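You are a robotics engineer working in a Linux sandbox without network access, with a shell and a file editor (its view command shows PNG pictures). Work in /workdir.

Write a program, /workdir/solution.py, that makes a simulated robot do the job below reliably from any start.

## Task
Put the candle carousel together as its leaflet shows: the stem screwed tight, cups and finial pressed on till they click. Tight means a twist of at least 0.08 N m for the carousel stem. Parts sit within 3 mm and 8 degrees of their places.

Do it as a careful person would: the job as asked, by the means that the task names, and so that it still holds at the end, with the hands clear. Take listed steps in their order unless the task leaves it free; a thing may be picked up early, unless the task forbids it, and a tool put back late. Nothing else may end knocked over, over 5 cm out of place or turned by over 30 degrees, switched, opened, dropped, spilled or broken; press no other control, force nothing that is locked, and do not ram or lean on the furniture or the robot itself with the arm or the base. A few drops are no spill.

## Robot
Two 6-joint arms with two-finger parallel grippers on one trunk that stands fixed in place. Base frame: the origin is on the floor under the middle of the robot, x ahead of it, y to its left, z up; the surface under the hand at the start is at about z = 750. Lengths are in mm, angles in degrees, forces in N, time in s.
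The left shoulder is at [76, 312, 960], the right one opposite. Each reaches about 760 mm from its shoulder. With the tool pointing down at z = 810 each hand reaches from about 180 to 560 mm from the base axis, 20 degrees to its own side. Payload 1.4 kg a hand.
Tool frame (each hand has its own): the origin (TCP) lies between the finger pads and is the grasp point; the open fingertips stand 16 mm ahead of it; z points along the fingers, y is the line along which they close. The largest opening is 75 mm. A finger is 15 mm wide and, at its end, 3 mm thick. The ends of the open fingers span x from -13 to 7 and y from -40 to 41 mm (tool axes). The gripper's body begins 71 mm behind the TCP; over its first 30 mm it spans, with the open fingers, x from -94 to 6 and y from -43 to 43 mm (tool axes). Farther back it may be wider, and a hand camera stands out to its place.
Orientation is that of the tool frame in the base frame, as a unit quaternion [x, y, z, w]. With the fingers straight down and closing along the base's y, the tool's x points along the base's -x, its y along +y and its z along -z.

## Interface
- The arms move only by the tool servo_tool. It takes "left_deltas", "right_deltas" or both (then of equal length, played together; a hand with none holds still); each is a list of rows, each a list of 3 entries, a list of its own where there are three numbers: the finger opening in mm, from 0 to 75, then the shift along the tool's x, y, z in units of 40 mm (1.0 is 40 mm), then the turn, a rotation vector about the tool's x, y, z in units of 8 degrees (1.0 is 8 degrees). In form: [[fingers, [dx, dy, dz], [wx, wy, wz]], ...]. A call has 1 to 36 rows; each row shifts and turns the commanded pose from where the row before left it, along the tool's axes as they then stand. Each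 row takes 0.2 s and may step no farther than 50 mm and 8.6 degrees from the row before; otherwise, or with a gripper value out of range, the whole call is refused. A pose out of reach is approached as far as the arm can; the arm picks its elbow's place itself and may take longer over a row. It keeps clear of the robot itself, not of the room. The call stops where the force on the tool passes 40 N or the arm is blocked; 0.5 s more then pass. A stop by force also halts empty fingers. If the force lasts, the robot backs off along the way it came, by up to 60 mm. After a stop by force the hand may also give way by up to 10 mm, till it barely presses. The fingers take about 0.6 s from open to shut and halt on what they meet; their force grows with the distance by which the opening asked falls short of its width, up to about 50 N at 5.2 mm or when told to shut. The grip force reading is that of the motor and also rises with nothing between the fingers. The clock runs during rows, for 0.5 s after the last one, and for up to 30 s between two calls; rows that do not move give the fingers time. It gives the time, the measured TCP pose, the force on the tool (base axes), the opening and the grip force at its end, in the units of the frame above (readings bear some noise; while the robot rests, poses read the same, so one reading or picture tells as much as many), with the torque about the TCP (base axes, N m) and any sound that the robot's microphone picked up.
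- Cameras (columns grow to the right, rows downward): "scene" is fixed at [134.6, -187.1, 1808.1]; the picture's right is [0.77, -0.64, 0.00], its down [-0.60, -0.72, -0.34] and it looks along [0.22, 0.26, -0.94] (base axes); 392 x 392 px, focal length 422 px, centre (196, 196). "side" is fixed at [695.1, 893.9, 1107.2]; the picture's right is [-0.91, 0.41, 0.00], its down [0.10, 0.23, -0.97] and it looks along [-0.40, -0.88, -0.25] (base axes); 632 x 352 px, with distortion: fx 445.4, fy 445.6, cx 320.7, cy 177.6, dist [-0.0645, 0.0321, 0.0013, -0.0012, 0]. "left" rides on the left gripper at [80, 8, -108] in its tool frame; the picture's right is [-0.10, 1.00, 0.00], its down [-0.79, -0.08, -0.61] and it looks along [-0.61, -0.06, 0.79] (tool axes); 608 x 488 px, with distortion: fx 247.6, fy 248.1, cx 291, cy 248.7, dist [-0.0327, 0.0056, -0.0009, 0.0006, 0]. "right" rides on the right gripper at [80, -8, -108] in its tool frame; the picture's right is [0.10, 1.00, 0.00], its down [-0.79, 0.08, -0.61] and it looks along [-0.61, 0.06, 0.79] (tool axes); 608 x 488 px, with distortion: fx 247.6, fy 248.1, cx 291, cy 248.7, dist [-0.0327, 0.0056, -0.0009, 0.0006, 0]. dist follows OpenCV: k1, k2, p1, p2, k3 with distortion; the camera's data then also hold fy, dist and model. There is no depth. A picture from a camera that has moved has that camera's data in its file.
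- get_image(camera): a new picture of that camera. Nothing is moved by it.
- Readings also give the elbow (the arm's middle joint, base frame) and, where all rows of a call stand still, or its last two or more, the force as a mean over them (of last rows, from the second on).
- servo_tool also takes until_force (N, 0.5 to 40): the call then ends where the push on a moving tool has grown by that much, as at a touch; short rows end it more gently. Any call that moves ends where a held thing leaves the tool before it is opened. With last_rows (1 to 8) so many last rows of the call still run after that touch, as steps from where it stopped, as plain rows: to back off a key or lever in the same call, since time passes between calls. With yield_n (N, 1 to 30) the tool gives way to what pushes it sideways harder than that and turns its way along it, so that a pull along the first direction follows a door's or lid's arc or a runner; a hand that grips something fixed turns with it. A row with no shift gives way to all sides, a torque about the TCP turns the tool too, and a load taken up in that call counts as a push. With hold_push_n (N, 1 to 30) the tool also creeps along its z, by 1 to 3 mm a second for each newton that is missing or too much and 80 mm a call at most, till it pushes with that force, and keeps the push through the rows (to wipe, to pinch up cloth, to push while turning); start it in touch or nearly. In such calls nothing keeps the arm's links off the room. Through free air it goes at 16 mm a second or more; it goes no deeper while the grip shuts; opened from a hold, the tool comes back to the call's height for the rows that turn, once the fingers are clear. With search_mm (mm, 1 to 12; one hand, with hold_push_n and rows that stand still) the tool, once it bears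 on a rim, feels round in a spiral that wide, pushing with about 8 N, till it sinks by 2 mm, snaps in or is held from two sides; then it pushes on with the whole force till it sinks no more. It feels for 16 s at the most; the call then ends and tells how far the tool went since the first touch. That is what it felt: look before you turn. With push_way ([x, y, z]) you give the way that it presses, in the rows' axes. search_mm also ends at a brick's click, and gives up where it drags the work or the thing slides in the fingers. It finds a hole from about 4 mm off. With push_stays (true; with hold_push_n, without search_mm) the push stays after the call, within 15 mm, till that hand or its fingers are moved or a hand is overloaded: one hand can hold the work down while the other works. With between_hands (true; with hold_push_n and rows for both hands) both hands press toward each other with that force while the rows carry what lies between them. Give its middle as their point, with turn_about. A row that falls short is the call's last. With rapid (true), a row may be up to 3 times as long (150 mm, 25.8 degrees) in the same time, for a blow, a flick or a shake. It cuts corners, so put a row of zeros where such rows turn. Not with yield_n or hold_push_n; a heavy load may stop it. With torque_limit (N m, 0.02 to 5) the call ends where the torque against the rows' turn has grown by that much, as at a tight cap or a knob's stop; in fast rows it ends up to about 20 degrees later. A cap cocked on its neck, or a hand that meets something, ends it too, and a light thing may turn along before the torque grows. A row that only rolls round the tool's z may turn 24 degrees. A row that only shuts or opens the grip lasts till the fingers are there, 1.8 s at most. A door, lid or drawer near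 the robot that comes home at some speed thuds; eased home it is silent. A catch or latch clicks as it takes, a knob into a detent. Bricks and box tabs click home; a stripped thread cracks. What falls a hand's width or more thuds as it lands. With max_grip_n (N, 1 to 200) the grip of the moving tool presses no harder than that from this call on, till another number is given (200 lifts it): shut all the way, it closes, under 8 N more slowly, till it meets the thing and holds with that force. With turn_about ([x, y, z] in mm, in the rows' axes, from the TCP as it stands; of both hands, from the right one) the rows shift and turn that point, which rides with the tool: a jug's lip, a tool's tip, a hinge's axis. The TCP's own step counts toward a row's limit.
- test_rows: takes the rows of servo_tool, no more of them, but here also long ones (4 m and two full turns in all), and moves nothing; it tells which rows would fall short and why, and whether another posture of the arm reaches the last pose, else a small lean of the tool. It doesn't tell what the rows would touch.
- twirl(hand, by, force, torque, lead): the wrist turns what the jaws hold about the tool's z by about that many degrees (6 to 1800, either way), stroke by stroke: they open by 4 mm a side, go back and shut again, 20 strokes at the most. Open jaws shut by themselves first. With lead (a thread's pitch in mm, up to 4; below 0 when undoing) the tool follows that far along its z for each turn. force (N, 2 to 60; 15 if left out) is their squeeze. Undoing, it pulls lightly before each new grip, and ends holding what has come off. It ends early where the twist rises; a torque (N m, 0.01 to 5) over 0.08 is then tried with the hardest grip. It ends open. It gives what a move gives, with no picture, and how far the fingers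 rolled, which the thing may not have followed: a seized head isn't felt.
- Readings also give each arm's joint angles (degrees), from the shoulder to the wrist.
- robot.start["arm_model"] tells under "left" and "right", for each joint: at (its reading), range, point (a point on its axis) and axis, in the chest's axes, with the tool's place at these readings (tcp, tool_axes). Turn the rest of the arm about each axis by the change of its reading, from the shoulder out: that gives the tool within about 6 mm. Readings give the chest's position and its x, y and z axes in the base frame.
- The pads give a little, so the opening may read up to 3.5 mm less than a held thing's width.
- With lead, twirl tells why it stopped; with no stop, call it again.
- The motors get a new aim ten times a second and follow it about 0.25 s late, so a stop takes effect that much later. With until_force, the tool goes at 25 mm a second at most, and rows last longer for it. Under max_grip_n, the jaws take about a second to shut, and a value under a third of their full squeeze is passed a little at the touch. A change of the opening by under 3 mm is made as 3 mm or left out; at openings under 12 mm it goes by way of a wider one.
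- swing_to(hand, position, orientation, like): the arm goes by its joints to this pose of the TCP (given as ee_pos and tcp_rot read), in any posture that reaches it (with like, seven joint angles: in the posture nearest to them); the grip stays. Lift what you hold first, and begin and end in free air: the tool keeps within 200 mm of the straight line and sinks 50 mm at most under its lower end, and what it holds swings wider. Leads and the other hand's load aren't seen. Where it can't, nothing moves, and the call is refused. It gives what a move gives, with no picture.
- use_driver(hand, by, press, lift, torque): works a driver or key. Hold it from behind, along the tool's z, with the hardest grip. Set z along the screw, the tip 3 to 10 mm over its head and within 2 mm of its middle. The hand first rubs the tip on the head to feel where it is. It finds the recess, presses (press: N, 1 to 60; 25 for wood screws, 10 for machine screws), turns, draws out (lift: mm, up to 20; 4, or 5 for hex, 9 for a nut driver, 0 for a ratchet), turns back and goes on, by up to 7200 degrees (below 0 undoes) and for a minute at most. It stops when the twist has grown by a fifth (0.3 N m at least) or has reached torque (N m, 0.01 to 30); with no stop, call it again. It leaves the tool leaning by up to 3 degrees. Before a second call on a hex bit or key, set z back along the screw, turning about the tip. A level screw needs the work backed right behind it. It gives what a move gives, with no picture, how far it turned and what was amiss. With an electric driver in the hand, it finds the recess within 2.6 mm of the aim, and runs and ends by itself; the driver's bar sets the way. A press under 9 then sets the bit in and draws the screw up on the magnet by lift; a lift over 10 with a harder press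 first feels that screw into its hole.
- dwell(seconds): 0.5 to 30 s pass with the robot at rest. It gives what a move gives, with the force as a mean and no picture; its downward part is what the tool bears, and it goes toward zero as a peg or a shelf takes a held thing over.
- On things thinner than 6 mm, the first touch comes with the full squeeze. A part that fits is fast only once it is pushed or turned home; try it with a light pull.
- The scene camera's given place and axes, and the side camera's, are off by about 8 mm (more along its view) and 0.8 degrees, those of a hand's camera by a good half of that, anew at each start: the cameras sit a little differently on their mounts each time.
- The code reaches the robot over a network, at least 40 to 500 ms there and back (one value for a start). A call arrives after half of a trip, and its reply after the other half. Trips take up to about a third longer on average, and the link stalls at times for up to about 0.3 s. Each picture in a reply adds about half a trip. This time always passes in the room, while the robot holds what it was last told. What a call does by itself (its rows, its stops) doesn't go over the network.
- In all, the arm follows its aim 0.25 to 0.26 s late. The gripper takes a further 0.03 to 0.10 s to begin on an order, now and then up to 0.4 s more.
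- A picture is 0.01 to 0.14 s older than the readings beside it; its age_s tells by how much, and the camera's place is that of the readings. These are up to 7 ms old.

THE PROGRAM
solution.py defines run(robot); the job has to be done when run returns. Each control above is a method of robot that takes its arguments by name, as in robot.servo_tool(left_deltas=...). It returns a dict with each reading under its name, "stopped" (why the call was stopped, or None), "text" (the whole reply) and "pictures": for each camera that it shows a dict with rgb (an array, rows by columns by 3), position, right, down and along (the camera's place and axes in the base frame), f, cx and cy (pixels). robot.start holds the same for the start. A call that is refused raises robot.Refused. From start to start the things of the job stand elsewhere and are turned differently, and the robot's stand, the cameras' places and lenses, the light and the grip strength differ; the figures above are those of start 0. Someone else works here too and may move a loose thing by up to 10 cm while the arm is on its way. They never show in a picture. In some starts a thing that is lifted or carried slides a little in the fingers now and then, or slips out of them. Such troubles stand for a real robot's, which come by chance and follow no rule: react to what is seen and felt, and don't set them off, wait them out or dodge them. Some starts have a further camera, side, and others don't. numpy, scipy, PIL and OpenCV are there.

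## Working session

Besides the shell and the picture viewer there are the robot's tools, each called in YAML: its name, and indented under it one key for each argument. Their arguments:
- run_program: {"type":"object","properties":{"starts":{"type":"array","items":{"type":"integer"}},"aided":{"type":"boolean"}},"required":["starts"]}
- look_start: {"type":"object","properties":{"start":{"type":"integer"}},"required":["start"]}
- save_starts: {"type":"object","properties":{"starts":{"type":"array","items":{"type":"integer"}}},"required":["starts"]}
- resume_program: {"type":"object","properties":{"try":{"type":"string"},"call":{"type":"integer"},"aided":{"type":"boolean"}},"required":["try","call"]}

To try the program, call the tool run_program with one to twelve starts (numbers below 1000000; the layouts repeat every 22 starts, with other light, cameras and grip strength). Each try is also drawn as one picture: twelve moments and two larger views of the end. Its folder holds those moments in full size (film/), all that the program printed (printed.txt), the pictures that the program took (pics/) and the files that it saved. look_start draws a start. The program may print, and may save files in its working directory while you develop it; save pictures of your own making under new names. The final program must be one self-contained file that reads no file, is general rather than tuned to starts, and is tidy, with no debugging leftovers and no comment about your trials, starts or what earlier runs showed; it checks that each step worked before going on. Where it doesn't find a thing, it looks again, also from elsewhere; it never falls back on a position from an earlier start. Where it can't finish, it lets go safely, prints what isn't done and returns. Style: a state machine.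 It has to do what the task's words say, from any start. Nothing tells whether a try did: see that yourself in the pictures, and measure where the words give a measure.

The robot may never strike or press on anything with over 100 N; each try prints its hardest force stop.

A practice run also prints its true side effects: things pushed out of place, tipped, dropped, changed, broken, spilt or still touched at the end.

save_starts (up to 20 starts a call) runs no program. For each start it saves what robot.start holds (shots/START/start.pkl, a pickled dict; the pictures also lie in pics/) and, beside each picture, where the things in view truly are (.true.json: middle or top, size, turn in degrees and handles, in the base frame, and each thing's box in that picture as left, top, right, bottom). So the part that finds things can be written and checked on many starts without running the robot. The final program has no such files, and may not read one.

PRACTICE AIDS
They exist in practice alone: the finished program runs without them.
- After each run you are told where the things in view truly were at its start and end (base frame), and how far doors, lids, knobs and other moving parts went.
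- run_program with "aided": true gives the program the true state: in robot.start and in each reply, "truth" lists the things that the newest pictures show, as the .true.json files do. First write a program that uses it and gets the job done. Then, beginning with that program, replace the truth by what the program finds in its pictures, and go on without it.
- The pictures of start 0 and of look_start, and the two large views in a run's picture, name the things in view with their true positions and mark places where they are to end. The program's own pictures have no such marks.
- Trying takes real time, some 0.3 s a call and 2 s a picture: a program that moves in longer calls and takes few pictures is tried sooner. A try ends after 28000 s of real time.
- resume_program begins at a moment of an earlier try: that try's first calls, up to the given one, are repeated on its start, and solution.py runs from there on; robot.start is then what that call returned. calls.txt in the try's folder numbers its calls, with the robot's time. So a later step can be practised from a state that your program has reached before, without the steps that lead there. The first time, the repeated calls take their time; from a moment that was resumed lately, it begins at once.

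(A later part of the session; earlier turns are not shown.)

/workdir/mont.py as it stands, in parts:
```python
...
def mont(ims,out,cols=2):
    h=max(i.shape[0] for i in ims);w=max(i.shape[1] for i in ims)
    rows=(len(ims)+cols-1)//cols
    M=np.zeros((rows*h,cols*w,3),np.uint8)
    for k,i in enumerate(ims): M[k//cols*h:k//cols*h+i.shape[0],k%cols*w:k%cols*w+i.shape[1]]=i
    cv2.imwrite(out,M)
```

run_program:
  starts: [123,124,125,126,127,128,129,130,131,132,133]
  aided: false

```text
start 123: the program ran to its end; ended at 2200 s after 886 calls; force stops 0; side effects: none; picture: runs/041_start123/film.png
truly, at the start (base frame, mm): carousel plinth middle [484.0, 50.0, 766.0], turned -90.0 degrees; carousel candle middle [422.0, 325.0, 798.0], turned 90.0 degrees; carousel candle middle [512.0, 325.0, 798.0], turned 90.0 degrees; carousel candle middle [422.0, 375.0, 798.0], turned 90.0 degrees; carousel candle middle [512.0, 375.0, 798.0], turned 90.0 degrees; wooden fir tree middle [482.0, -233.0, 795.0], turned -57.0 degrees; wooden fir tree middle [427.0, -225.0, 795.0], turned -90.0 degrees; vane wheel middle [476.0, -114.0, 776.0], turned 85.0 degrees; candle cup middle [444.0, 170.0, 766.0], turned 9.0 degrees; candle cup middle [507.0, 210.0, 780.0], turned 90.0 degrees; candle cup middle [428.0, 237.0, 780.0], turned -104.0 degrees; candle cup middle [507.0, 270.0, 780.0], turned 90.0 degrees; carousel stem middle [427.0, -275.0, 836.0], turned -90.0 degrees; finial middle [581.0, -235.0, 758.0], turned 21.0 degrees; blue gym shorts middle [370.0, 748.0, 785.0], its own corners (two of the hem, then the upper outer ends) [[401.0, 791.0, 755.0], [303.0, 771.0, 755.0], [304.0, 809.0, 774.0], [380.0, 858.0, 756.0]], the middle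 of its top edge [284.0, 746.0, 807.0], 21% lying open; shallow washing basket middle [360.0, 740.0, 772.0], turned 0.0 degrees
truly, at the end (base frame, mm): carousel plinth middle [483.0, 47.0, 766.0], turned -93.0 degrees; carousel candle middle [528.0, -4.0, 815.0], turned 45.0 degrees; carousel candle middle [432.0, 1.0, 815.0], turned 43.0 degrees; carousel candle middle [534.0, 92.0, 815.0], turned 24.0 degrees; carousel candle middle [438.0, 97.0, 815.0], turned 44.0 degrees; wooden fir tree middle [479.0, -24.0, 799.0], turned -23.0 degrees; wooden fir tree middle [487.0, 117.0, 799.0], turned -75.0 degrees; vane wheel middle [483.0, 46.0, 891.0], turned 85.0 degrees; candle cup middle [528.0, -4.0, 784.0], turned -154.0 degrees; candle cup middle [533.0, 92.0, 784.0], turned 56.0 degrees; candle cup middle [437.0, 97.0, 784.0], turned -99.0 degrees; candle cup middle [432.0, 1.0, 784.0], turned -17.0 degrees; carousel stem middle [483.0, 47.0, 841.0], turned -5.0 degrees; finial middle [483.0, 47.0, 917.0], turned 8.0 degrees; candle board middle [467.0, 295.0, 767.0], turned 0.0 degrees; trimmings board middle [467.0, -195.0, 762.0], turned 180.0 degrees
The stem is tight after 1452 degrees, at a twist of 0.29 N m.
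Fitted: stem
Fitted: cup
Fitted: cup
Fitted: cup
Fitted: cup
Fitted: tree
Fitted: tree
Fitted: candle
Fitted: candle
Fitted: candle
Fitted: candle
Fitted: vane wheel
Fitted: finial
The carousel is put together.

start 124: the program ran to its end; ended at 1939 s after 818 calls; force stops 0; side effects: none; picture: runs/041_start124/film.png
truly, at the start (base frame, mm): carousel plinth middle [552.0, 53.0, 766.0], turned -177.0 degrees; carousel candle middle [472.0, 325.0, 798.0], turned 90.0 degrees; carousel candle middle [562.0, 325.0, 798.0], turned 90.0 degrees; carousel candle middle [472.0, 375.0, 798.0], turned 90.0 degrees; carousel candle middle [562.0, 375.0, 798.0], turned 90.0 degrees; wooden fir tree middle [557.0, -275.0, 795.0], turned -90.0 degrees; wooden fir tree middle [477.0, -225.0, 795.0], turned -90.0 degrees; vane wheel middle [497.0, -119.0, 776.0], turned -89.0 degrees; candle cup middle [456.0, 203.0, 780.0], turned 126.0 degrees; candle cup middle [557.0, 210.0, 780.0], turned 90.0 degrees; candle cup middle [477.0, 270.0, 780.0], turned 90.0 degrees; candle cup middle [557.0, 270.0, 780.0], turned 90.0 degrees; carousel stem middle [477.0, -275.0, 836.0], turned -90.0 degrees; finial middle [586.0, -190.0, 774.0], turned 116.0 degrees; blue gym shorts middle [420.0, 748.0, 785.0], its own corners (two of the hem, then the upper outer ends) [[451.0, 791.0, 755.0], [353.0, 771.0, 755.0], [354.0, 809.0, 774.0], [430.0, 858.0, 756.0]], the middle of its top edge [334.0, 746.0, 807.0], 21% lying open; shallow washing basket middle [410.0, 740.0, 772.0], turned 0.0 degrees
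truly, at the end (base frame, mm): carousel plinth middle [555.0, 53.0, 766.0], turned -178.0 degrees; carousel candle middle [606.0, 7.0, 815.0], turned 101.0 degrees; carousel candle middle [602.0, 103.0, 815.0], turned 64.0 degrees; carousel candle middle [510.0, 3.0, 815.0], turned 53.0 degrees; carousel candle middle [506.0, 99.0, 815.0], turned 63.0 degrees; wooden fir tree middle [486.0, 50.0, 799.0], turned -68.0 degrees; wooden fir tree middle [625.0, 56.0, 799.0], turned -108.0 degrees; vane wheel middle [556.0, 53.0, 891.0], turned -59.0 degrees; candle cup middle [605.0, 7.0, 784.0], turned 111.0 degrees; candle cup middle [505.0, 99.0, 784.0], turned -75.0 degrees; candle cup middle [601.0, 103.0, 784.0], turned 52.0 degrees; candle cup middle [509.0, 3.0, 784.0], turned -15.0 degrees; carousel stem middle [555.0, 53.0, 841.0], turned -20.0 degrees; finial middle [555.0, 53.0, 917.0], turned -139.0 degrees; candle board middle [517.0, 295.0, 767.0], turned 0.0 degrees; trimmings board middle [517.0, -195.0, 762.0], turned 180.0 degrees
truly, parts that move: green mailer right front ear turns from 90 (shut) to 0 (open) degrees: -0 at the start, -0 to -0 on the way, -0 at the end
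The stem is tight after 1512 degrees, at a twist of 0.20 N m.
Fitted: stem
Fitted: cup
Fitted: cup
Fitted: cup
Fitted: cup
Fitted: tree
Fitted: tree
Fitted: candle
Fitted: candle
Fitted: candle
Fitted: candle
Fitted: vane wheel
Fitted: finial
The carousel is put together.

start 125: the program ran to its end; ended at 2258 s after 877 calls; force stops 0; side effects: none; picture: runs/041_start125/film.png
truly, at the start (base frame, mm): carousel plinth middle [490.0, -50.0, 766.0], turned -90.0 degrees; carousel candle middle [472.0, 225.0, 798.0], turned 90.0 degrees; carousel candle middle [562.0, 225.0, 798.0], turned 90.0 degrees; carousel candle middle [472.0, 275.0, 798.0], turned 90.0 degrees; carousel candle middle [562.0, 275.0, 798.0], turned 90.0 degrees; wooden fir tree middle [654.0, -298.0, 763.0], turned 95.0 degrees; wooden fir tree middle [477.0, -325.0, 795.0], turned -90.0 degrees; vane wheel middle [517.0, -245.0, 776.0], turned -90.0 degrees; candle cup middle [493.0, 105.0, 780.0], turned -120.0 degrees; candle cup middle [557.0, 110.0, 780.0], turned 90.0 degrees; candle cup middle [477.0, 170.0, 780.0], turned 90.0 degrees; candle cup middle [557.0, 170.0, 780.0], turned 90.0 degrees; carousel stem middle [477.0, -375.0, 836.0], turned -90.0 degrees; finial middle [614.0, -288.0, 758.0], turned 35.0 degrees; blue gym shorts middle [420.0, 648.0, 785.0], its own corners (two of the hem, then the upper outer ends) [[451.0, 691.0, 755.0], [353.0, 671.0, 755.0], [354.0, 709.0, 774.0], [430.0, 758.0, 756.0]], the middle of its top edge [334.0, 646.0, 807.0], 21% lying open; shallow washing basket middle [410.0, 640.0, 772.0], turned 0.0 degrees
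truly, at the end (base frame, mm): carousel plinth middle [490.0, -52.0, 766.0], turned -92.0 degrees; carousel candle middle [536.0, -102.0, 815.0], turned 85.0 degrees; carousel candle middle [445.0, -2.0, 815.0], turned 56.0 degrees; carousel candle middle [440.0, -98.0, 815.0], turned 45.0 degrees; carousel candle middle [540.0, -7.0, 815.0], turned 56.0 degrees; wooden fir tree middle [487.0, -122.0, 799.0], turned 76.0 degrees; wooden fir tree middle [493.0, 17.0, 799.0], turned -94.0 degrees; vane wheel middle [491.0, -52.0, 891.0], turned -92.0 degrees; candle cup middle [536.0, -102.0, 784.0], turned -121.0 degrees; candle cup middle [540.0, -6.0, 784.0], turned 69.0 degrees; candle cup middle [444.0, -2.0, 784.0], turned -90.0 degrees; candle cup middle [440.0, -98.0, 784.0], turned 36.0 degrees; carousel stem middle [490.0, -52.0, 841.0], turned 6.0 degrees; finial middle [490.0, -52.0, 917.0], turned 25.0 degrees; trimmings board middle [517.0, -295.0, 762.0], turned 180.0 degrees; blue gym shorts middle [420.0, 648.0, 785.0], its own corners (two of the hem, then the upper outer ends) [[451.0, 691.0, 755.0], [353.0, 671.0, 755.0], [354.0, 709.0, 774.0], [430.0, 758.0, 756.0]], the middle of its top edge [334.0, 646.0, 807.0], 21% lying open
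The stem is tight after 1500 degrees, at a twist of 0.30 N m.
Fitted: stem
Fitted: cup
Fitted: cup
Fitted: cup
Fitted: cup
Fitted: tree
Fitted: tree
Fitted: candle
Fitted: candle
Fitted: candle
Fitted: candle
Fitted: vane wheel
Fitted: finial
The carousel is put together.

start 126: the program ran to its end; ended at 2145 s after 963 calls; force stops 3, the hardest at 40 N; side effects: none; picture: runs/041_start126/film.png
truly, at the start (base frame, mm): carousel plinth middle [518.0, 49.0, 766.0], turned -80.0 degrees; carousel candle middle [422.0, 325.0, 798.0], turned 90.0 degrees; carousel candle middle [512.0, 325.0, 798.0], turned 90.0 degrees; carousel candle middle [422.0, 375.0, 798.0], turned 90.0 degrees; carousel candle middle [512.0, 375.0, 798.0], turned 90.0 degrees; wooden fir tree middle [507.0, -275.0, 795.0], turned -90.0 degrees; wooden fir tree middle [427.0, -225.0, 795.0], turned -90.0 degrees; vane wheel middle [467.0, -145.0, 776.0], turned -90.0 degrees; candle cup middle [427.0, 210.0, 780.0], turned 90.0 degrees; candle cup middle [473.0, 206.0, 780.0], turned -171.0 degrees; candle cup middle [427.0, 270.0, 780.0], turned 90.0 degrees; candle cup middle [507.0, 270.0, 780.0], turned 90.0 degrees; carousel stem middle [427.0, -275.0, 836.0], turned -90.0 degrees; finial middle [379.0, -238.0, 758.0], turned -171.0 degrees; candle board middle [467.0, 295.0, 767.0], turned 0.0 degrees; trimmings board middle [467.0, -195.0, 762.0], turned -180.0 degrees
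truly, at the end (base frame, mm): carousel plinth middle [517.0, 49.0, 766.0], turned -83.0 degrees; carousel candle middle [559.0, 103.0, 815.0], turned 49.0 degrees; carousel candle middle [476.0, -5.0, 815.0], turned 50.0 degrees; carousel candle middle [464.0, 91.0, 815.0], turned 108.0 degrees; carousel candle middle [571.0, 7.0, 815.0], turned 57.0 degrees; wooden fir tree middle [526.0, -21.0, 799.0], turned -82.0 degrees; wooden fir tree middle [509.0, 118.0, 799.0], turned -62.0 degrees; vane wheel middle [517.0, 49.0, 891.0], turned -64.0 degrees; candle cup middle [571.0, 7.0, 784.0], turned 86.0 degrees; candle cup middle [475.0, -5.0, 784.0], turned 109.0 degrees; candle cup middle [559.0, 102.0, 784.0], turned -91.0 degrees; candle cup middle [464.0, 90.0, 784.0], turned 57.0 degrees; carousel stem middle [517.0, 49.0, 841.0], turned -13.0 degrees; finial middle [517.0, 49.0, 917.0], turned -61.0 degrees; candle board middle [467.0, 295.0, 767.0], turned 0.0 degrees; trimmings board middle [472.0, -195.0, 762.0], turned -179.0 degrees
The stem is tight after 1512 degrees, at a twist of 0.23 N m.
Fitted: stem
Fitted: cup
Fitted: cup
Fitted: cup
Fitted: cup
Fitted: tree
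Fitted: tree
Fitted: candle
Fitted: candle
Fitted: candle
Fitted: candle
Fitted: vane wheel
grasp: the finial is lost
grasp: stopped in row 6 (right hand): the force on the tool passed its limit at 40 N (the readings are from after the stop); the commanded pose is now the measured one
grasp: the finial is lost
grasp: stopped in row 2 (right hand): the force on the tool passed its limit at 40 N (the readings are from after the stop); the commanded pose is now the measured one
grasp: stopped in row 2 (right hand): the force on the tool passed its limit at 40 N (the readings are from after the stop); the commanded pose is now the measured one
grasp: stopped in row 4 (right hand): the held thing left the tool; the commanded pose is now the measured one
grasp: stopped in row 3 (right hand): the held thing left the tool; the commanded pose is now the measured one
grasp: the finial is lost
Fitted: finial
The carousel is put together.

start 127: the program ran to its end; ended at 2052 s after 851 calls; force stops 0; side effects: none; picture: runs/041_start127/film.png
truly, at the start (base frame, mm): carousel plinth middle [554.0, -48.0, 766.0], turned -85.0 degrees; carousel candle middle [472.0, 225.0, 798.0], turned 90.0 degrees; carousel candle middle [562.0, 225.0, 798.0], turned 90.0 degrees; carousel candle middle [472.0, 275.0, 798.0], turned 90.0 degrees; carousel candle middle [562.0, 275.0, 798.0], turned 90.0 degrees; wooden fir tree middle [568.0, -370.0, 795.0], turned -60.0 degrees; wooden fir tree middle [477.0, -325.0, 795.0], turned -90.0 degrees; vane wheel middle [517.0, -245.0, 776.0], turned -90.0 degrees; candle cup middle [491.0, 172.0, 780.0], turned 77.0 degrees; candle cup middle [557.0, 110.0, 780.0], turned 90.0 degrees; candle cup middle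 [416.0, 155.0, 764.0], turned -155.0 degrees; candle cup middle [556.0, 180.0, 780.0], turned 136.0 degrees; carousel stem middle [477.0, -375.0, 836.0], turned -90.0 degrees; finial middle [516.0, -339.0, 774.0], turned -94.0 degrees; blue gym shorts middle [420.0, 648.0, 785.0], its own corners (two of the hem, then the upper outer ends) [[451.0, 691.0, 755.0], [353.0, 671.0, 755.0], [354.0, 709.0, 774.0], [430.0, 758.0, 756.0]], the middle of its top edge [334.0, 646.0, 807.0], 21% lying open; shallow washing basket middle [410.0, 640.0, 772.0], turned 0.0 degrees
truly, at the end (base frame, mm): carousel plinth middle [553.0, -48.0, 766.0], turned -88.0 degrees; carousel candle middle [602.0, -94.0, 815.0], turned 93.0 degrees; carousel candle middle [504.0, -2.0, 815.0], turned 51.0 degrees; carousel candle middle [507.0, -98.0, 815.0], turned 63.0 degrees; carousel candle middle [600.0, 0.0, 815.0], turned 31.0 degrees; wooden fir tree middle [554.0, -119.0, 799.0], turned -10.0 degrees; wooden fir tree middle [551.0, 22.0, 799.0], turned -87.0 degrees; vane wheel middle [554.0, -48.0, 891.0], turned -88.0 degrees; candle cup middle [602.0, -95.0, 784.0], turned 66.0 degrees; candle cup middle [600.0, 1.0, 784.0], turned 74.0 degrees; candle cup middle [504.0, -2.0, 784.0], turned 59.0 degrees; candle cup middle [506.0, -98.0, 784.0], turned 167.0 degrees; carousel stem middle [553.0, -48.0, 841.0], turned -18.0 degrees; finial middle [553.0, -48.0, 917.0], turned -169.0 degrees; blue gym shorts middle [420.0, 648.0, 785.0], its own corners (two of the hem, then the upper outer ends) [[451.0, 691.0, 755.0], [353.0, 671.0, 755.0], [354.0, 709.0, 774.0], [430.0, 758.0, 756.0]], the middle of its top edge [334.0, 646.0, 807.0], 21% lying open; trimmings board middle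 [517.0, -295.0, 762.0], turned 180.0 degrees
The stem is tight after 1488 degrees, at a twist of 0.21 N m.
Fitted: stem
Fitted: cup
Fitted: cup
Fitted: cup
Fitted: cup
Fitted: tree
Fitted: tree
Fitted: candle
Fitted: candle
Fitted: candle
Fitted: candle
Fitted: vane wheel
Fitted: finial
The carousel is put together.

start 128: the program ran to its end; ended at 1861 s after 805 calls; force stops 0; side effects: none; picture: runs/041_start128/film.png
truly, at the start (base frame, mm): carousel plinth middle [471.0, 95.0, 766.0], turned 179.0 degrees; carousel candle middle [471.0, 380.0, 798.0], turned 91.0 degrees; carousel candle middle [561.0, 382.0, 798.0], turned 91.0 degrees; carousel candle middle [470.0, 430.0, 798.0], turned 91.0 degrees; carousel candle middle [560.0, 432.0, 798.0], turned 91.0 degrees; wooden fir tree middle [642.0, -49.0, 763.0], turned 91.0 degrees; wooden fir tree middle [513.0, -159.0, 795.0], turned 111.0 degrees; vane wheel middle [493.0, -71.0, 776.0], turned -3.0 degrees; candle cup middle [500.0, 267.0, 780.0], turned 175.0 degrees; candle cup middle [555.0, 243.0, 780.0], turned 67.0 degrees; candle cup middle [428.0, 265.0, 766.0], turned -110.0 degrees; candle cup middle [558.0, 327.0, 780.0], turned 91.0 degrees; carousel stem middle [477.0, -225.0, 836.0], turned -90.0 degrees; finial middle [605.0, -258.0, 758.0], turned -162.0 degrees; candle board middle [517.0, 351.0, 767.0], turned 1.0 degrees; blue gym shorts middle [420.0, 798.0, 785.0], its own corners (two of the hem, then the upper outer ends) [[451.0, 841.0, 755.0], [353.0, 821.0, 755.0], [354.0, 859.0, 774.0], [430.0, 908.0, 756.0]], the middle of its top edge [334.0, 796.0, 807.0], 21% lying open
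truly, at the end (base frame, mm): carousel plinth middle [468.0, 96.0, 766.0], turned 173.0 degrees; carousel candle middle [510.0, 43.0, 815.0], turned 55.0 degrees; carousel candle middle [415.0, 54.0, 815.0], turned 45.0 degrees; carousel candle middle [522.0, 138.0, 815.0], turned 84.0 degrees; carousel candle middle [427.0, 149.0, 815.0], turned 66.0 degrees; wooden fir tree middle [399.0, 105.0, 799.0], turned -174.0 degrees; wooden fir tree middle [538.0, 88.0, 799.0], turned 64.0 degrees; vane wheel middle [468.0, 96.0, 891.0], turned -1.0 degrees; candle cup middle [521.0, 138.0, 784.0], turned -1.0 degrees; candle cup middle [414.0, 54.0, 784.0], turned -129.0 degrees; candle cup middle [426.0, 150.0, 784.0], turned -54.0 degrees; candle cup middle [510.0, 43.0, 784.0], turned 61.0 degrees; carousel stem middle [468.0, 96.0, 841.0], turned -38.0 degrees; finial middle [468.0, 96.0, 917.0], turned 15.0 degrees; candle board middle [517.0, 351.0, 767.0], turned 1.0 degrees; trimmings board middle [517.0, -145.0, 762.0], turned 180.0 degrees
The stem is tight after 1476 degrees, at a twist of 0.45 N m.
Fitted: stem
Fitted: cup
Fitted: cup
Fitted: cup
Fitted: cup
Fitted: tree
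Fitted: tree
Fitted: candle
Fitted: candle
Fitted: candle
Fitted: candle
Fitted: vane wheel
Fitted: finial
The carousel is put together.

start 129: the program ran to its end; ended at 1801 s after 841 calls; force stops 0; side effects: none; picture: runs/041_start129/film.png
truly, at the start (base frame, mm): carousel plinth middle [490.0, 116.0, 766.0], turned -167.0 degrees; carousel candle middle [467.0, 393.0, 798.0], turned 94.0 degrees; carousel candle middle [557.0, 399.0, 798.0], turned 94.0 degrees; carousel candle middle [464.0, 443.0, 798.0], turned 94.0 degrees; carousel candle middle [554.0, 449.0, 798.0], turned 94.0 degrees; wooden fir tree middle [530.0, -216.0, 795.0], turned -143.0 degrees; wooden fir tree middle [477.0, -175.0, 795.0], turned -90.0 degrees; vane wheel middle [517.0, -95.0, 776.0], turned -90.0 degrees; candle cup middle [474.0, 260.0, 780.0], turned 13.0 degrees; candle cup middle [505.0, 329.0, 780.0], turned 103.0 degrees; candle cup middle [453.0, 341.0, 780.0], turned 96.0 degrees; candle cup middle [555.0, 344.0, 780.0], turned 94.0 degrees; carousel stem middle [477.0, -225.0, 836.0], turned -90.0 degrees; finial middle [583.0, -191.0, 774.0], turned 39.0 degrees; candle board middle [514.0, 366.0, 767.0], turned 4.0 degrees; blue gym shorts middle [420.0, 798.0, 785.0], its own corners (two of the hem, then the upper outer ends) [[451.0, 841.0, 755.0], [353.0, 821.0, 755.0], [354.0, 859.0, 774.0], [430.0, 908.0, 756.0]], the middle of its top edge [334.0, 796.0, 807.0], 21% lying open
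truly, at the end (base frame, mm): carousel plinth middle [489.0, 112.0, 766.0], turned -172.0 degrees; carousel candle middle [448.0, 58.0, 815.0], turned -1.0 degrees; carousel candle middle [531.0, 166.0, 815.0], turned 41.0 degrees; carousel candle middle [543.0, 71.0, 815.0], turned 120.0 degrees; carousel candle middle [435.0, 152.0, 815.0], turned 71.0 degrees; wooden fir tree middle [420.0, 102.0, 799.0], turned -107.0 degrees; wooden fir tree middle [558.0, 121.0, 799.0], turned -123.0 degrees; vane wheel middle [490.0, 112.0, 891.0], turned -18.0 degrees; candle cup middle [543.0, 71.0, 784.0], turned 143.0 degrees; candle cup middle [448.0, 58.0, 784.0], turned -91.0 degrees; candle cup middle [530.0, 166.0, 784.0], turned -87.0 degrees; candle cup middle [435.0, 153.0, 784.0], turned -78.0 degrees; carousel stem middle [489.0, 112.0, 841.0], turned -14.0 degrees; finial middle [489.0, 112.0, 917.0], turned 177.0 degrees; candle board middle [514.0, 366.0, 767.0], turned 4.0 degrees; trimmings board middle [517.0, -145.0, 762.0], turned 180.0 degrees
The stem is tight after 1476 degrees, at a twist of 0.28 N m.
Fitted: stem
Fitted: cup
Fitted: cup
Fitted: cup
Fitted: cup
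Fitted: tree
Fitted: tree
Fitted: candle
Fitted: candle
Fitted: candle
Fitted: candle
Fitted: vane wheel
Fitted: finial
The carousel is put together.

start 130: the program ran to its end; ended at 1995 s after 745 calls; force stops 1, the hardest at 40 N; side effects: none; picture: runs/041_start130/film.png
truly, at the start (base frame, mm): carousel plinth middle [534.0, 0.0, 766.0], turned -90.0 degrees; carousel candle middle [472.0, 275.0, 798.0], turned 90.0 degrees; carousel candle middle [562.0, 275.0, 798.0], turned 90.0 degrees; carousel candle middle [472.0, 325.0, 798.0], turned 90.0 degrees; carousel candle middle [562.0, 325.0, 798.0], turned 90.0 degrees; wooden fir tree middle [557.0, -325.0, 795.0], turned -90.0 degrees; wooden fir tree middle [477.0, -275.0, 795.0], turned -90.0 degrees; vane wheel middle [472.0, -177.0, 776.0], turned -23.0 degrees; candle cup middle [477.0, 160.0, 780.0], turned 90.0 degrees; candle cup middle [540.0, 120.0, 766.0], turned -178.0 degrees; candle cup middle [507.0, 222.0, 780.0], turned 94.0 degrees; candle cup middle [557.0, 220.0, 780.0], turned 90.0 degrees; carousel stem middle [477.0, -325.0, 836.0], turned -90.0 degrees; finial middle [576.0, -272.0, 774.0], turned 106.0 degrees; blue gym shorts middle [420.0, 698.0, 785.0], its own corners (two of the hem, then the upper outer ends) [[451.0, 741.0, 755.0], [353.0, 721.0, 755.0], [354.0, 759.0, 774.0], [430.0, 808.0, 756.0]], the middle of its top edge [334.0, 696.0, 807.0], 21% lying open; shallow washing basket middle [410.0, 690.0, 772.0], turned 0.0 degrees
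truly, at the end (base frame, mm): carousel plinth middle [586.0, -8.0, 828.0], turned 66.0 degrees; carousel candle middle [472.0, 275.0, 798.0], turned 90.0 degrees; carousel candle middle [562.0, 275.0, 798.0], turned 90.0 degrees; carousel candle middle [472.0, 325.0, 798.0], turned 90.0 degrees; carousel candle middle [562.0, 325.0, 798.0], turned 90.0 degrees; wooden fir tree middle [638.0, -333.0, 763.0], turned 31.0 degrees; wooden fir tree middle [517.0, -275.0, 779.0], turned -89.0 degrees; vane wheel middle [436.0, -224.0, 771.0], turned -42.0 degrees; candle cup middle [589.0, -77.0, 840.0], turned -93.0 degrees; candle cup middle [540.0, 120.0, 766.0], turned -178.0 degrees; candle cup middle [614.0, -22.0, 765.0], turned 169.0 degrees; candle cup middle [319.0, 56.0, 764.0], turned 22.0 degrees; carousel stem middle [530.0, -36.0, 788.0], turned -46.0 degrees; finial middle [606.0, -221.0, 758.0], turned -176.0 degrees; candle board middle [517.0, 245.0, 767.0], turned 0.0 degrees; trimmings board middle [522.0, -244.0, 762.0], turned -179.0 degrees
The stem is tight after 1488 degrees, at a twist of 0.20 N m.
Fitted: stem
Fitted: cup
press: the cup does not click
enter: the way to the seat is barred
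aim: the plinth is not where it was
relocate: the plinth is not seen
carry: stopped in row 17 (right hand): the held thing left the tool; the commanded pose is now the measured one
aim: the plinth is not where it was
relocate: the plinth is not seen
aim: the plinth is not where it was
relocate: the plinth is not seen
carry: stopped in row 27 (left hand): the force on the tool passed its limit at 40 N (the readings are from after the stop); the commanded pose is now the measured one
aim: the plinth is not where it was
relocate: the plinth is not seen
aim: the plinth is not where it was
relocate: the plinth is not seen
aim: the plinth is not where it was
relocate: the plinth is not seen
aim: the plinth is not where it was
relocate: the plinth is not seen
aim: the plinth is not where it was
relocate: the plinth is not seen
aim: the plinth is not where it was
Not done: cup, cup, cup, tree, tree, candle, candle, candle, candle, vane wheel, finial

start 131: the program ran to its end; ended at 1852 s after 769 calls; force stops 0; side effects: none; picture: runs/041_start131/film.png
truly, at the start (base frame, mm): carousel plinth middle [516.0, -51.0, 766.0], turned -85.0 degrees; carousel candle middle [422.0, 225.0, 798.0], turned 90.0 degrees; carousel candle middle [512.0, 225.0, 798.0], turned 90.0 degrees; carousel candle middle [422.0, 275.0, 798.0], turned 90.0 degrees; carousel candle middle [512.0, 275.0, 798.0], turned 90.0 degrees; wooden fir tree middle [487.0, -374.0, 795.0], turned -169.0 degrees; wooden fir tree middle [352.0, -277.0, 763.0], turned -89.0 degrees; vane wheel middle [473.0, -223.0, 776.0], turned 177.0 degrees; candle cup middle [377.0, 113.0, 766.0], turned 130.0 degrees; candle cup middle [473.0, 109.0, 780.0], turned 93.0 degrees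; candle cup middle [427.0, 170.0, 780.0], turned 90.0 degrees; candle cup middle [507.0, 170.0, 780.0], turned 90.0 degrees; carousel stem middle [427.0, -375.0, 836.0], turned -90.0 degrees; finial middle [507.0, -325.0, 781.0], turned -90.0 degrees; blue gym shorts middle [370.0, 648.0, 785.0], its own corners (two of the hem, then the upper outer ends) [[401.0, 691.0, 755.0], [303.0, 671.0, 755.0], [304.0, 709.0, 774.0], [380.0, 758.0, 756.0]], the middle of its top edge [284.0, 646.0, 807.0], 21% lying open; shallow washing basket middle [360.0, 640.0, 772.0], turned 0.0 degrees
truly, at the end (base frame, mm): carousel plinth middle [516.0, -51.0, 766.0], turned -87.0 degrees; carousel candle middle [567.0, -96.0, 815.0], turned 92.0 degrees; carousel candle middle [562.0, -1.0, 815.0], turned 52.0 degrees; carousel candle middle [465.0, -6.0, 815.0], turned 63.0 degrees; carousel candle middle [471.0, -101.0, 815.0], turned 43.0 degrees; wooden fir tree middle [519.0, -121.0, 799.0], turned -106.0 degrees; wooden fir tree middle [513.0, 20.0, 799.0], turned -4.0 degrees; vane wheel middle [517.0, -51.0, 891.0], turned -161.0 degrees; candle cup middle [470.0, -101.0, 784.0], turned 70.0 degrees; candle cup middle [566.0, -96.0, 784.0], turned 102.0 degrees; candle cup middle [561.0, 0.0, 784.0], turned 53.0 degrees; candle cup middle [466.0, -5.0, 784.0], turned -85.0 degrees; carousel stem middle [516.0, -51.0, 841.0], turned -18.0 degrees; finial middle [516.0, -51.0, 917.0], turned -88.0 degrees; trimmings board middle [467.0, -295.0, 762.0], turned 180.0 degrees; blue gym shorts middle [370.0, 648.0, 785.0], its own corners (two of the hem, then the upper outer ends) [[401.0, 691.0, 755.0], [303.0, 671.0, 755.0], [304.0, 709.0, 774.0], [380.0, 758.0, 756.0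]], the middle of its top edge [284.0, 646.0, 807.0], 21% lying open
The stem is tight after 1488 degrees, at a twist of 0.28 N m.
Fitted: stem
Fitted: cup
Fitted: cup
Fitted: cup
Fitted: cup
Fitted: tree
Fitted: tree
Fitted: candle
Fitted: candle
Fitted: candle
Fitted: candle
Fitted: vane wheel
Fitted: finial
The carousel is put together.

start 132: the program ran to its end; ended at 2037 s after 864 calls; force stops 0; side effects: none; picture: runs/041_start132/film.png
truly, at the start (base frame, mm): carousel plinth middle [484.0, 50.0, 766.0], turned -90.0 degrees; carousel candle middle [422.0, 325.0, 798.0], turned 90.0 degrees; carousel candle middle [512.0, 325.0, 798.0], turned 90.0 degrees; carousel candle middle [422.0, 375.0, 798.0], turned 90.0 degrees; carousel candle middle [512.0, 375.0, 798.0], turned 90.0 degrees; wooden fir tree middle [331.0, -255.0, 763.0], turned -90.0 degrees; wooden fir tree middle [427.0, -225.0, 795.0], turned -90.0 degrees; vane wheel middle [467.0, -145.0, 776.0], turned -90.0 degrees; candle cup middle [403.0, 188.0, 780.0], turned 44.0 degrees; candle cup middle [507.0, 210.0, 780.0], turned 90.0 degrees; candle cup middle [427.0, 270.0, 780.0], turned 90.0 degrees; candle cup middle [507.0, 270.0, 780.0], turned 90.0 degrees; carousel stem middle [427.0, -275.0, 836.0], turned -90.0 degrees; finial middle [586.0, -259.0, 758.0], turned 179.0 degrees; blue gym shorts middle [370.0, 748.0, 785.0], its own corners (two of the hem, then the upper outer ends) [[401.0, 791.0, 755.0], [303.0, 771.0, 755.0], [304.0, 809.0, 774.0], [380.0, 858.0, 756.0]], the middle of its top edge [284.0, 746.0, 807.0], 21% lying open; candle board middle [467.0, 295.0, 767.0], turned 0.0 degrees
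truly, at the end (base frame, mm): carousel plinth middle [482.0, 52.0, 766.0], turned -95.0 degrees; carousel candle middle [430.0, 9.0, 815.0], turned 35.0 degrees; carousel candle middle [439.0, 104.0, 815.0], turned 76.0 degrees; carousel candle middle [525.0, 0.0, 815.0], turned 16.0 degrees; carousel candle middle [534.0, 96.0, 815.0], turned 36.0 degrees; wooden fir tree middle [476.0, -17.0, 799.0], turned -11.0 degrees; wooden fir tree middle [488.0, 122.0, 799.0], turned -45.0 degrees; vane wheel middle [482.0, 52.0, 891.0], turned -79.0 degrees; candle cup middle [526.0, 1.0, 784.0], turned 29.0 degrees; candle cup middle [430.0, 9.0, 784.0], turned 23.0 degrees; candle cup middle [438.0, 104.0, 784.0], turned -104.0 degrees; candle cup middle [534.0, 96.0, 784.0], turned -73.0 degrees; carousel stem middle [482.0, 52.0, 841.0], turned -14.0 degrees; finial middle [482.0, 52.0, 917.0], turned 89.0 degrees; candle board middle [467.0, 295.0, 767.0], turned 0.0 degrees; trimmings board middle [467.0, -195.0, 762.0], turned 180.0 degrees
The stem is tight after 1500 degrees, at a twist of 0.15 N m.
Fitted: stem
Fitted: cup
Fitted: cup
Fitted: cup
Fitted: cup
Fitted: tree
Fitted: tree
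Fitted: candle
Fitted: candle
Fitted: candle
Fitted: candle
Fitted: vane wheel
Fitted: finial
The carousel is put together.

start 133: the program ran to its end; ended at 1814 s after 779 calls; force stops 0; side effects: none; picture: runs/041_start133/film.png
truly, at the start (base frame, mm): carousel plinth middle [496.0, 41.0, 766.0], turned -88.0 degrees; carousel candle middle [422.0, 325.0, 798.0], turned 90.0 degrees; carousel candle middle [512.0, 325.0, 798.0], turned 90.0 degrees; carousel candle middle [422.0, 375.0, 798.0], turned 90.0 degrees; carousel candle middle [512.0, 375.0, 798.0], turned 90.0 degrees; wooden fir tree middle [480.0, -269.0, 795.0], turned 127.0 degrees; wooden fir tree middle [427.0, -225.0, 795.0], turned -90.0 degrees; vane wheel middle [467.0, -145.0, 776.0], turned -90.0 degrees; candle cup middle [453.0, 192.0, 780.0], turned 163.0 degrees; candle cup middle [401.0, 240.0, 780.0], turned -173.0 degrees; candle cup middle [450.0, 286.0, 780.0], turned 174.0 degrees; candle cup middle [507.0, 270.0, 780.0], turned 90.0 degrees; carousel stem middle [427.0, -275.0, 836.0], turned -90.0 degrees; finial middle [374.0, -253.0, 758.0], turned 138.0 degrees; trimmings board middle [467.0, -195.0, 762.0], turned -180.0 degrees; candle board middle [467.0, 295.0, 767.0], turned 0.0 degrees
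truly, at the end (base frame, mm): carousel plinth middle [496.0, 42.0, 766.0], turned -89.0 degrees; carousel candle middle [447.0, 90.0, 815.0], turned 82.0 degrees; carousel candle middle [449.0, -7.0, 815.0], turned 30.0 degrees; carousel candle middle [544.0, -5.0, 815.0], turned 21.0 degrees; carousel candle middle [544.0, 91.0, 815.0], turned 41.0 degrees; wooden fir tree middle [495.0, 112.0, 799.0], turned -129.0 degrees; wooden fir tree middle [497.0, -28.0, 799.0], turned -179.0 degrees; vane wheel middle [496.0, 42.0, 891.0], turned -109.0 degrees; candle cup middle [544.0, -6.0, 784.0], turned 164.0 degrees; candle cup middle [543.0, 90.0, 784.0], turned -114.0 degrees; candle cup middle [447.0, 89.0, 784.0], turned -26.0 degrees; candle cup middle [448.0, -7.0, 784.0], turned -10.0 degrees; carousel stem middle [496.0, 42.0, 841.0], turned -10.0 degrees; finial middle [496.0, 42.0, 917.0], turned -99.0 degrees; candle board middle [467.0, 295.0, 767.0], turned 0.0 degrees; trimmings board middle [477.0, -195.0, 762.0], turned -180.0 degrees
The stem is tight after 1488 degrees, at a twist of 0.17 N m.
Fitted: stem
Fitted: cup
Fitted: cup
Fitted: cup
Fitted: cup
Fitted: tree
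Fitted: tree
Fitted: candle
Fitted: candle
Fitted: candle
Fitted: candle
Fitted: vane wheel
grasp: the fingers have missed the finial
Fitted: finial
The carousel is put together.
```

```bash
cd /workdir; md5sum solution.py final_v1.py; ls runs/041_start130 runs/041_start130/film; ls runs/041_start130/pics | wc -l; head -c 1500 runs/041_start130/calls.txt; echo; wc runs/041_start130/calls.txt
```

```text
65990f69eecb43fea9ec175d830daeb3  solution.py
65990f69eecb43fea9ec175d830daeb3  final_v1.py
runs/041_start130:
calls.txt
film
film.png
pics
printed.txt
solution.py

runs/041_start130/film:
00_0s.png
01_63s.png
02_140s.png
03_229s.png
04_322s.png
05_496s.png
06_682s.png
07_984s.png
08_1155s.png
09_1439s.png
10_1688s.png
11_1995s.png
432
1 2.4 s servo_tool
2 6.4 s servo_tool
3 10.7 s servo_tool
4 10.9 s get_image
5 15.9 s servo_tool
6 16.1 s get_image
7 20.9 s servo_tool
8 21.2 s get_image
9 28.6 s servo_tool
10 28.9 s get_image
11 32.0 s servo_tool
12 32.3 s get_image
13 37.7 s servo_tool
14 38.0 s get_image
15 42.8 s servo_tool
16 43.0 s get_image
17 47.2 s servo_tool
18 52.5 s servo_tool
19 52.8 s get_image
20 56.4 s servo_tool
21 56.6 s get_image
22 63.2 s servo_tool
23 63.5 s get_image
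24 70.9 s servo_tool
25 71.2 s get_image
26 76.9 s servo_tool
27 77.2 s get_image
28 80.2 s servo_tool
29 80.4 s get_image
30 84.2 s servo_tool
31 84.5 s get_image
32 88.7 s servo_tool
33 125.4 s servo_tool
34 125.7 s get_image
35 132.2 s servo_tool
36 132.5 s get_image
37 135.2 s servo_tool
38 137.6 s servo_tool
39 138.7 s servo_tool
40 139.9 s servo_tool
41 142.3 s servo_tool
42 145.1 s servo_tool
43 150.8 s servo_tool
44 158.9 s servo_tool
45 159.2 s get_image
46 159.7 s get_image
47 162.1 s servo_tool
48 163.3 s servo_tool
49 165.8 s servo_tool
50 167.0 s servo_tool
51 168.2 s servo_tool
52 169.3 s servo_tool
53 171.7 s servo_tool
54 175.9 s servo_tool
55 176.2 s get_image
56 176.7 s get_image
57 178.5 s servo_tool
58 180.7 s servo_tool
59 180.9 s get_image
60 181.4 s get_image
61 184.0 s servo_tool
62 184.2 s get_image
63 184.8 s get_image
64 187.2 s servo_tool
65 188.3 s servo_tool
66 189.5 s servo_tool
67 191.9 s servo_tool
68 196.1 s servo_tool
69 196.3 s get_image
70 196.8 s get_image
71 202.1 s servo_tool
72 202.
  745  2980 17046 runs/041_start130/calls.txt
```

View /workdir/runs/041_start130/film.png

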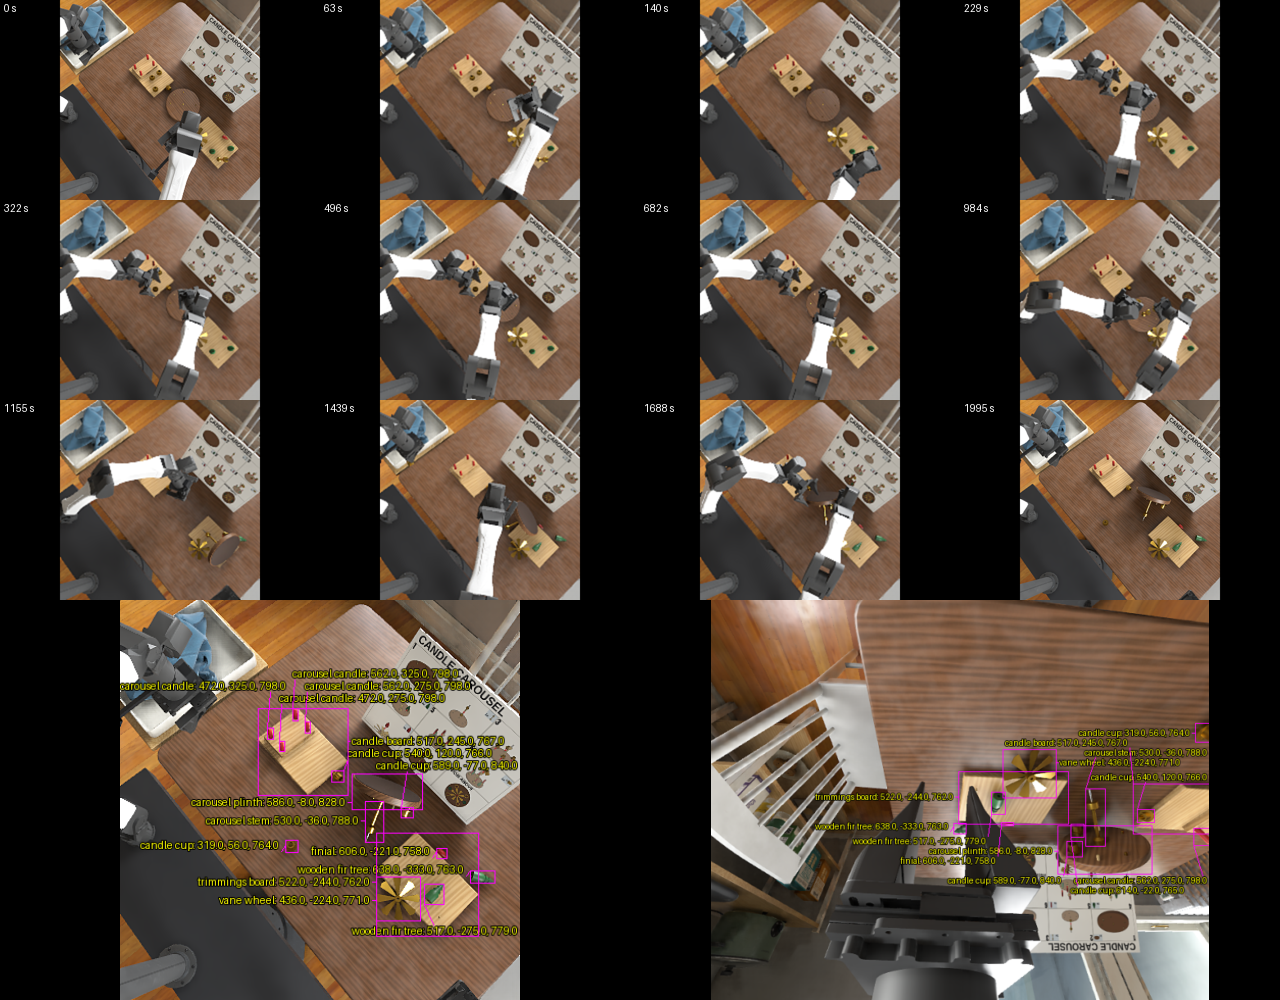

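```bash
cd /workdir; awk '$2>900 && $2<1130' runs/041_start130/calls.txt | awk '{printf "%s:%s:%s  ",$1,$2,substr($4,1,3)}'; echo; ls runs/041_start130/pics | grep png | sed -n '95,135p' | tr '\n' ' '; cat mont.py; cat runs/041_start130/pics/100_*.json | head -c 900
```

```text
403:903.8:ser  404:906.3:ser  405:907.6:ser  406:909.0:ser  407:914.2:ser  408:916.8:ser  409:919.2:ser  410:925.0:ser  411:925.2:get  412:925.8:get  413:929.4:ser  414:929.6:get  415:930.2:get  416:933.9:ser  417:934.1:get  418:934.6:get  419:938.2:ser  420:938.5:get  421:939.0:get  422:942.8:ser  423:943.0:get  424:943.6:get  425:947.4:ser  426:949.7:ser  427:952.1:ser  428:954.5:ser  429:956.9:ser  430:958.2:ser  431:959.6:ser  432:964.9:ser  433:967.5:ser  434:968.8:swi  435:975.0:ser  436:984.1:ser  437:984.4:get  438:984.9:get  439:988.1:ser  440:993.2:ser  441:997.0:ser  442:997.2:get  443:1005.4:ser  444:1005.7:get  445:1014.6:ser  446:1014.9:get  447:1021.4:ser  448:1021.7:get  449:1027.1:ser  450:1028.5:ser  451:1033.4:ser  452:1035.4:ser  453:1040.4:ser  454:1041.7:ser  455:1043.1:ser  456:1044.4:ser  457:1047.4:ser  458:1053.3:ser  459:1053.6:get  460:1061.7:ser  461:1061.9:get  462:1070.4:ser  463:1070.7:get  464:1076.6:ser  465:1076.8:get  466:1085.2:ser  467:1090.0:ser  468:1090.3:get  469:1096.1:ser  470:1096.4:get  471:1104.1:ser  472:1108.8:ser  473:1109.0:get  474:1114.3:ser  475:1114.6:get  476:1125.0:ser  477:1125.3:get  
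376_right.png 377_left.png 379_right.png 380_left.png 391_right.png 392_left.png 395_right.png 396_left.png 408_right.png 409_left.png 418_right.png 420_right.png 431_left.png 432_right.png 443_left.png 444_right.png 446_left.png 447_right.png 458_left.png 459_right.png 461_left.png 462_right.png 465_left.png 466_right.png 468_left.png 469_right.png 471_left.png 472_right.png 486_left.png 487_right.png 491_left.png 493_left.png 495_left.png 497_left.png 509_right.png 511_right.png 513_right.png 515_right.png 518_left.png 521_left.png 524_right.png import sys,cv2,numpy as np
def mont(ims,out,cols=2):
    h=max(i.shape[0] for i in ims);w=max(i.shape[1] for i in ims)
    rows=(len(ims)+cols-1)//cols
    M=np.zeros((rows*h,cols*w,3),np.uint8)
    for k,i in enumerate(ims): M[k//cols*h:k//cols*h+i.shape[0],k%cols*w:k%cols*w+i.shape[1]]=i
    cv2.imwrite(out,M)cat: 'runs/041_start130/pics/100_*.json': No such file or directory
```

```bash
cd /workdir; ls runs/041_start130/pics | grep png | sort -n | tr '\n' ' ' | head -c 3000; echo; awk '$2>760 && $2<905' runs/041_start130/calls.txt | awk '{printf "%s:%s:%s  ",$1,$2,substr($4,1,3)}'
```

```text
000_left.png 000_right.png 000_scene.png 000_side.png 005_left.png 008_left.png 011_left.png 014_left.png 016_left.png 019_left.png 022_left.png 026_right.png 028_right.png 031_right.png 034_right.png 037_right.png 039_right.png 042_right.png 046_right.png 049_right.png 061_left.png 062_right.png 072_left.png 073_right.png 077_left.png 078_right.png 080_left.png 081_right.png 088_left.png 089_right.png 092_left.png 097_right.png 109_left.png 113_right.png 123_left.png 129_right.png 138_left.png 142_right.png 147_left.png 152_right.png 156_left.png 162_right.png 166_left.png 171_right.png 175_left.png 180_right.png 186_left.png 191_right.png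 194_left.png 199_right.png 203_left.png 207_right.png 211_left.png 215_right.png 218_left.png 223_right.png 229_left.png 234_right.png 239_left.png 243_right.png 246_left.png 251_right.png 255_left.png 259_right.png 267_left.png 272_right.png 278_left.png 282_right.png 285_left.png 289_right.png 296_left.png 300_right.png 307_left.png 313_right.png 316_left.png 318_left.png 320_left.png 322_left.png 324_left.png 329_right.png 333_left.png 335_left.png 337_left.png 339_left.png 341_left.png 345_right.png 349_left.png 352_left.png 354_left.png 356_left.png 357_left.png 358_right.png 365_left.png 368_left.png 376_right.png 377_left.png 379_right.png 380_left.png 391_right.png 392_left.png 395_right.png 396_left.png 408_right.png 409_left.png 418_right.png 420_right.png 431_left.png 432_right.png 443_left.png 444_right.png 446_left.png 447_right.png 458_left.png 459_right.png 461_left.png 462_right.png 465_left.png 466_right.png 468_left.png 469_right.png 471_left.png 472_right.png 486_left.png 487_right.png 491_left.png 493_left.png 495_left.png 497_left.png 509_right.png 511_right.png 513_right.png 515_right.png 518_left.png 521_left.png 524_right.png 526_right.png 528_right.png 530_right.png 533_left.png 535_left.png 538_left.png 541_left.png 544_right.png 546_right.png 549_right.png 551_right.png 553_right.png 555_right.png 558_left.png 561_left.png 563_left.png 565_left.png 567_left.png 569_left.png 571_left.png 573_left.png 575_left.png 577_left.png 579_left.png 581_left.png 584_left.png 586_left.png 595_right.png 596_left.png 600_right.png 602_right.png 604_right.png 607_right.png 614_right.png 615_left.png 619_right.png 621_right.png 623_right.png 625_right.png 637_right.png 638_left.png 643_right.png 645_right.png 647_right.png 649_right.png 656_left.png 665_right.png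 668_left.png 670_left.png 674_right.png 676_right.png 686_left.png 687_right.png 691_left.png 693_left.png 695_left.png 697_left.png 706_left.png 707_right.png 711_left.png 713_left.png 715_left.png 717_left.png 724_left.png 725_right.png 729_left.png 733_left.png 735_left.png 737_left.png 744_left.png 745_right.png 749_left.png 751_left.png 753_left.png 755_left.png 762_right.png 771_right.png 773_right.png 784_left.png 785_right.png 788_right.png 
343:762.2:ser  344:764.3:ser  345:766.5:ser  346:770.7:ser  347:770.9:get  348:771.5:get  349:774.0:ser  350:776.1:ser  351:776.4:get  352:777.0:get  353:780.1:ser  354:781.3:ser  355:782.5:ser  356:783.7:ser  357:784.9:ser  358:787.5:ser  359:789.4:ser  360:790.6:ser  361:793.2:ser  362:797.4:ser  363:797.7:get  364:798.2:get  365:802.2:ser  366:805.6:ser  367:807.2:ser  368:809.4:ser  369:812.3:ser  370:820.8:swi  371:826.0:ser  372:832.6:ser  373:832.9:get  374:836.9:ser  375:837.2:get  376:840.0:ser  377:842.2:ser  378:843.4:ser  379:846.2:ser  380:847.6:ser  381:849.9:ser  382:852.7:ser  383:859.4:ser  384:866.3:ser  385:866.6:get  386:867.1:get  387:870.4:ser  388:871.6:ser  389:872.7:ser  390:873.9:ser  391:875.1:ser  392:876.3:ser  393:878.5:ser  394:880.9:ser  395:885.0:ser  396:885.3:get  397:885.9:get  398:891.0:ser  399:891.3:get  400:891.8:get  401:895.9:ser  402:899.3:ser  403:903.8:ser  
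```

```bash
cd /workdir; cat > pm.py <<'E'
import sys,glob,cv2,os,numpy as np
from mont import mont
d='runs/'+sys.argv[1]
calls=[l.split() for l in open(d+'/calls.txt')]
gets=[(int(c[0]),c[1]) for c in calls if c[3]=='get_image']
pics=sorted(p for p in glob.glob(d+'/pics/*.png') if not os.path.basename(p).startswith('000'))
assert len(pics)==len(gets),(len(pics),len(gets))
m={g[0]:(p,g[1]) for g,p in zip(gets,pics)}
ims=[]
for a in sys.argv[2:]:
    p,t=m[int(a)]; im=cv2.imread(p); cv2.putText(im,'%s %ss %s'%(a,t,os.path.basename(p)),(5,18),0,0.6,(0,255,255),2); ims.append(im)
mont(ims,'v1.png',3 if len(ims)>4 else 2)
E
python pm.py 041_start130 385 386 396 397 399 400
```

```text
(no output)
```

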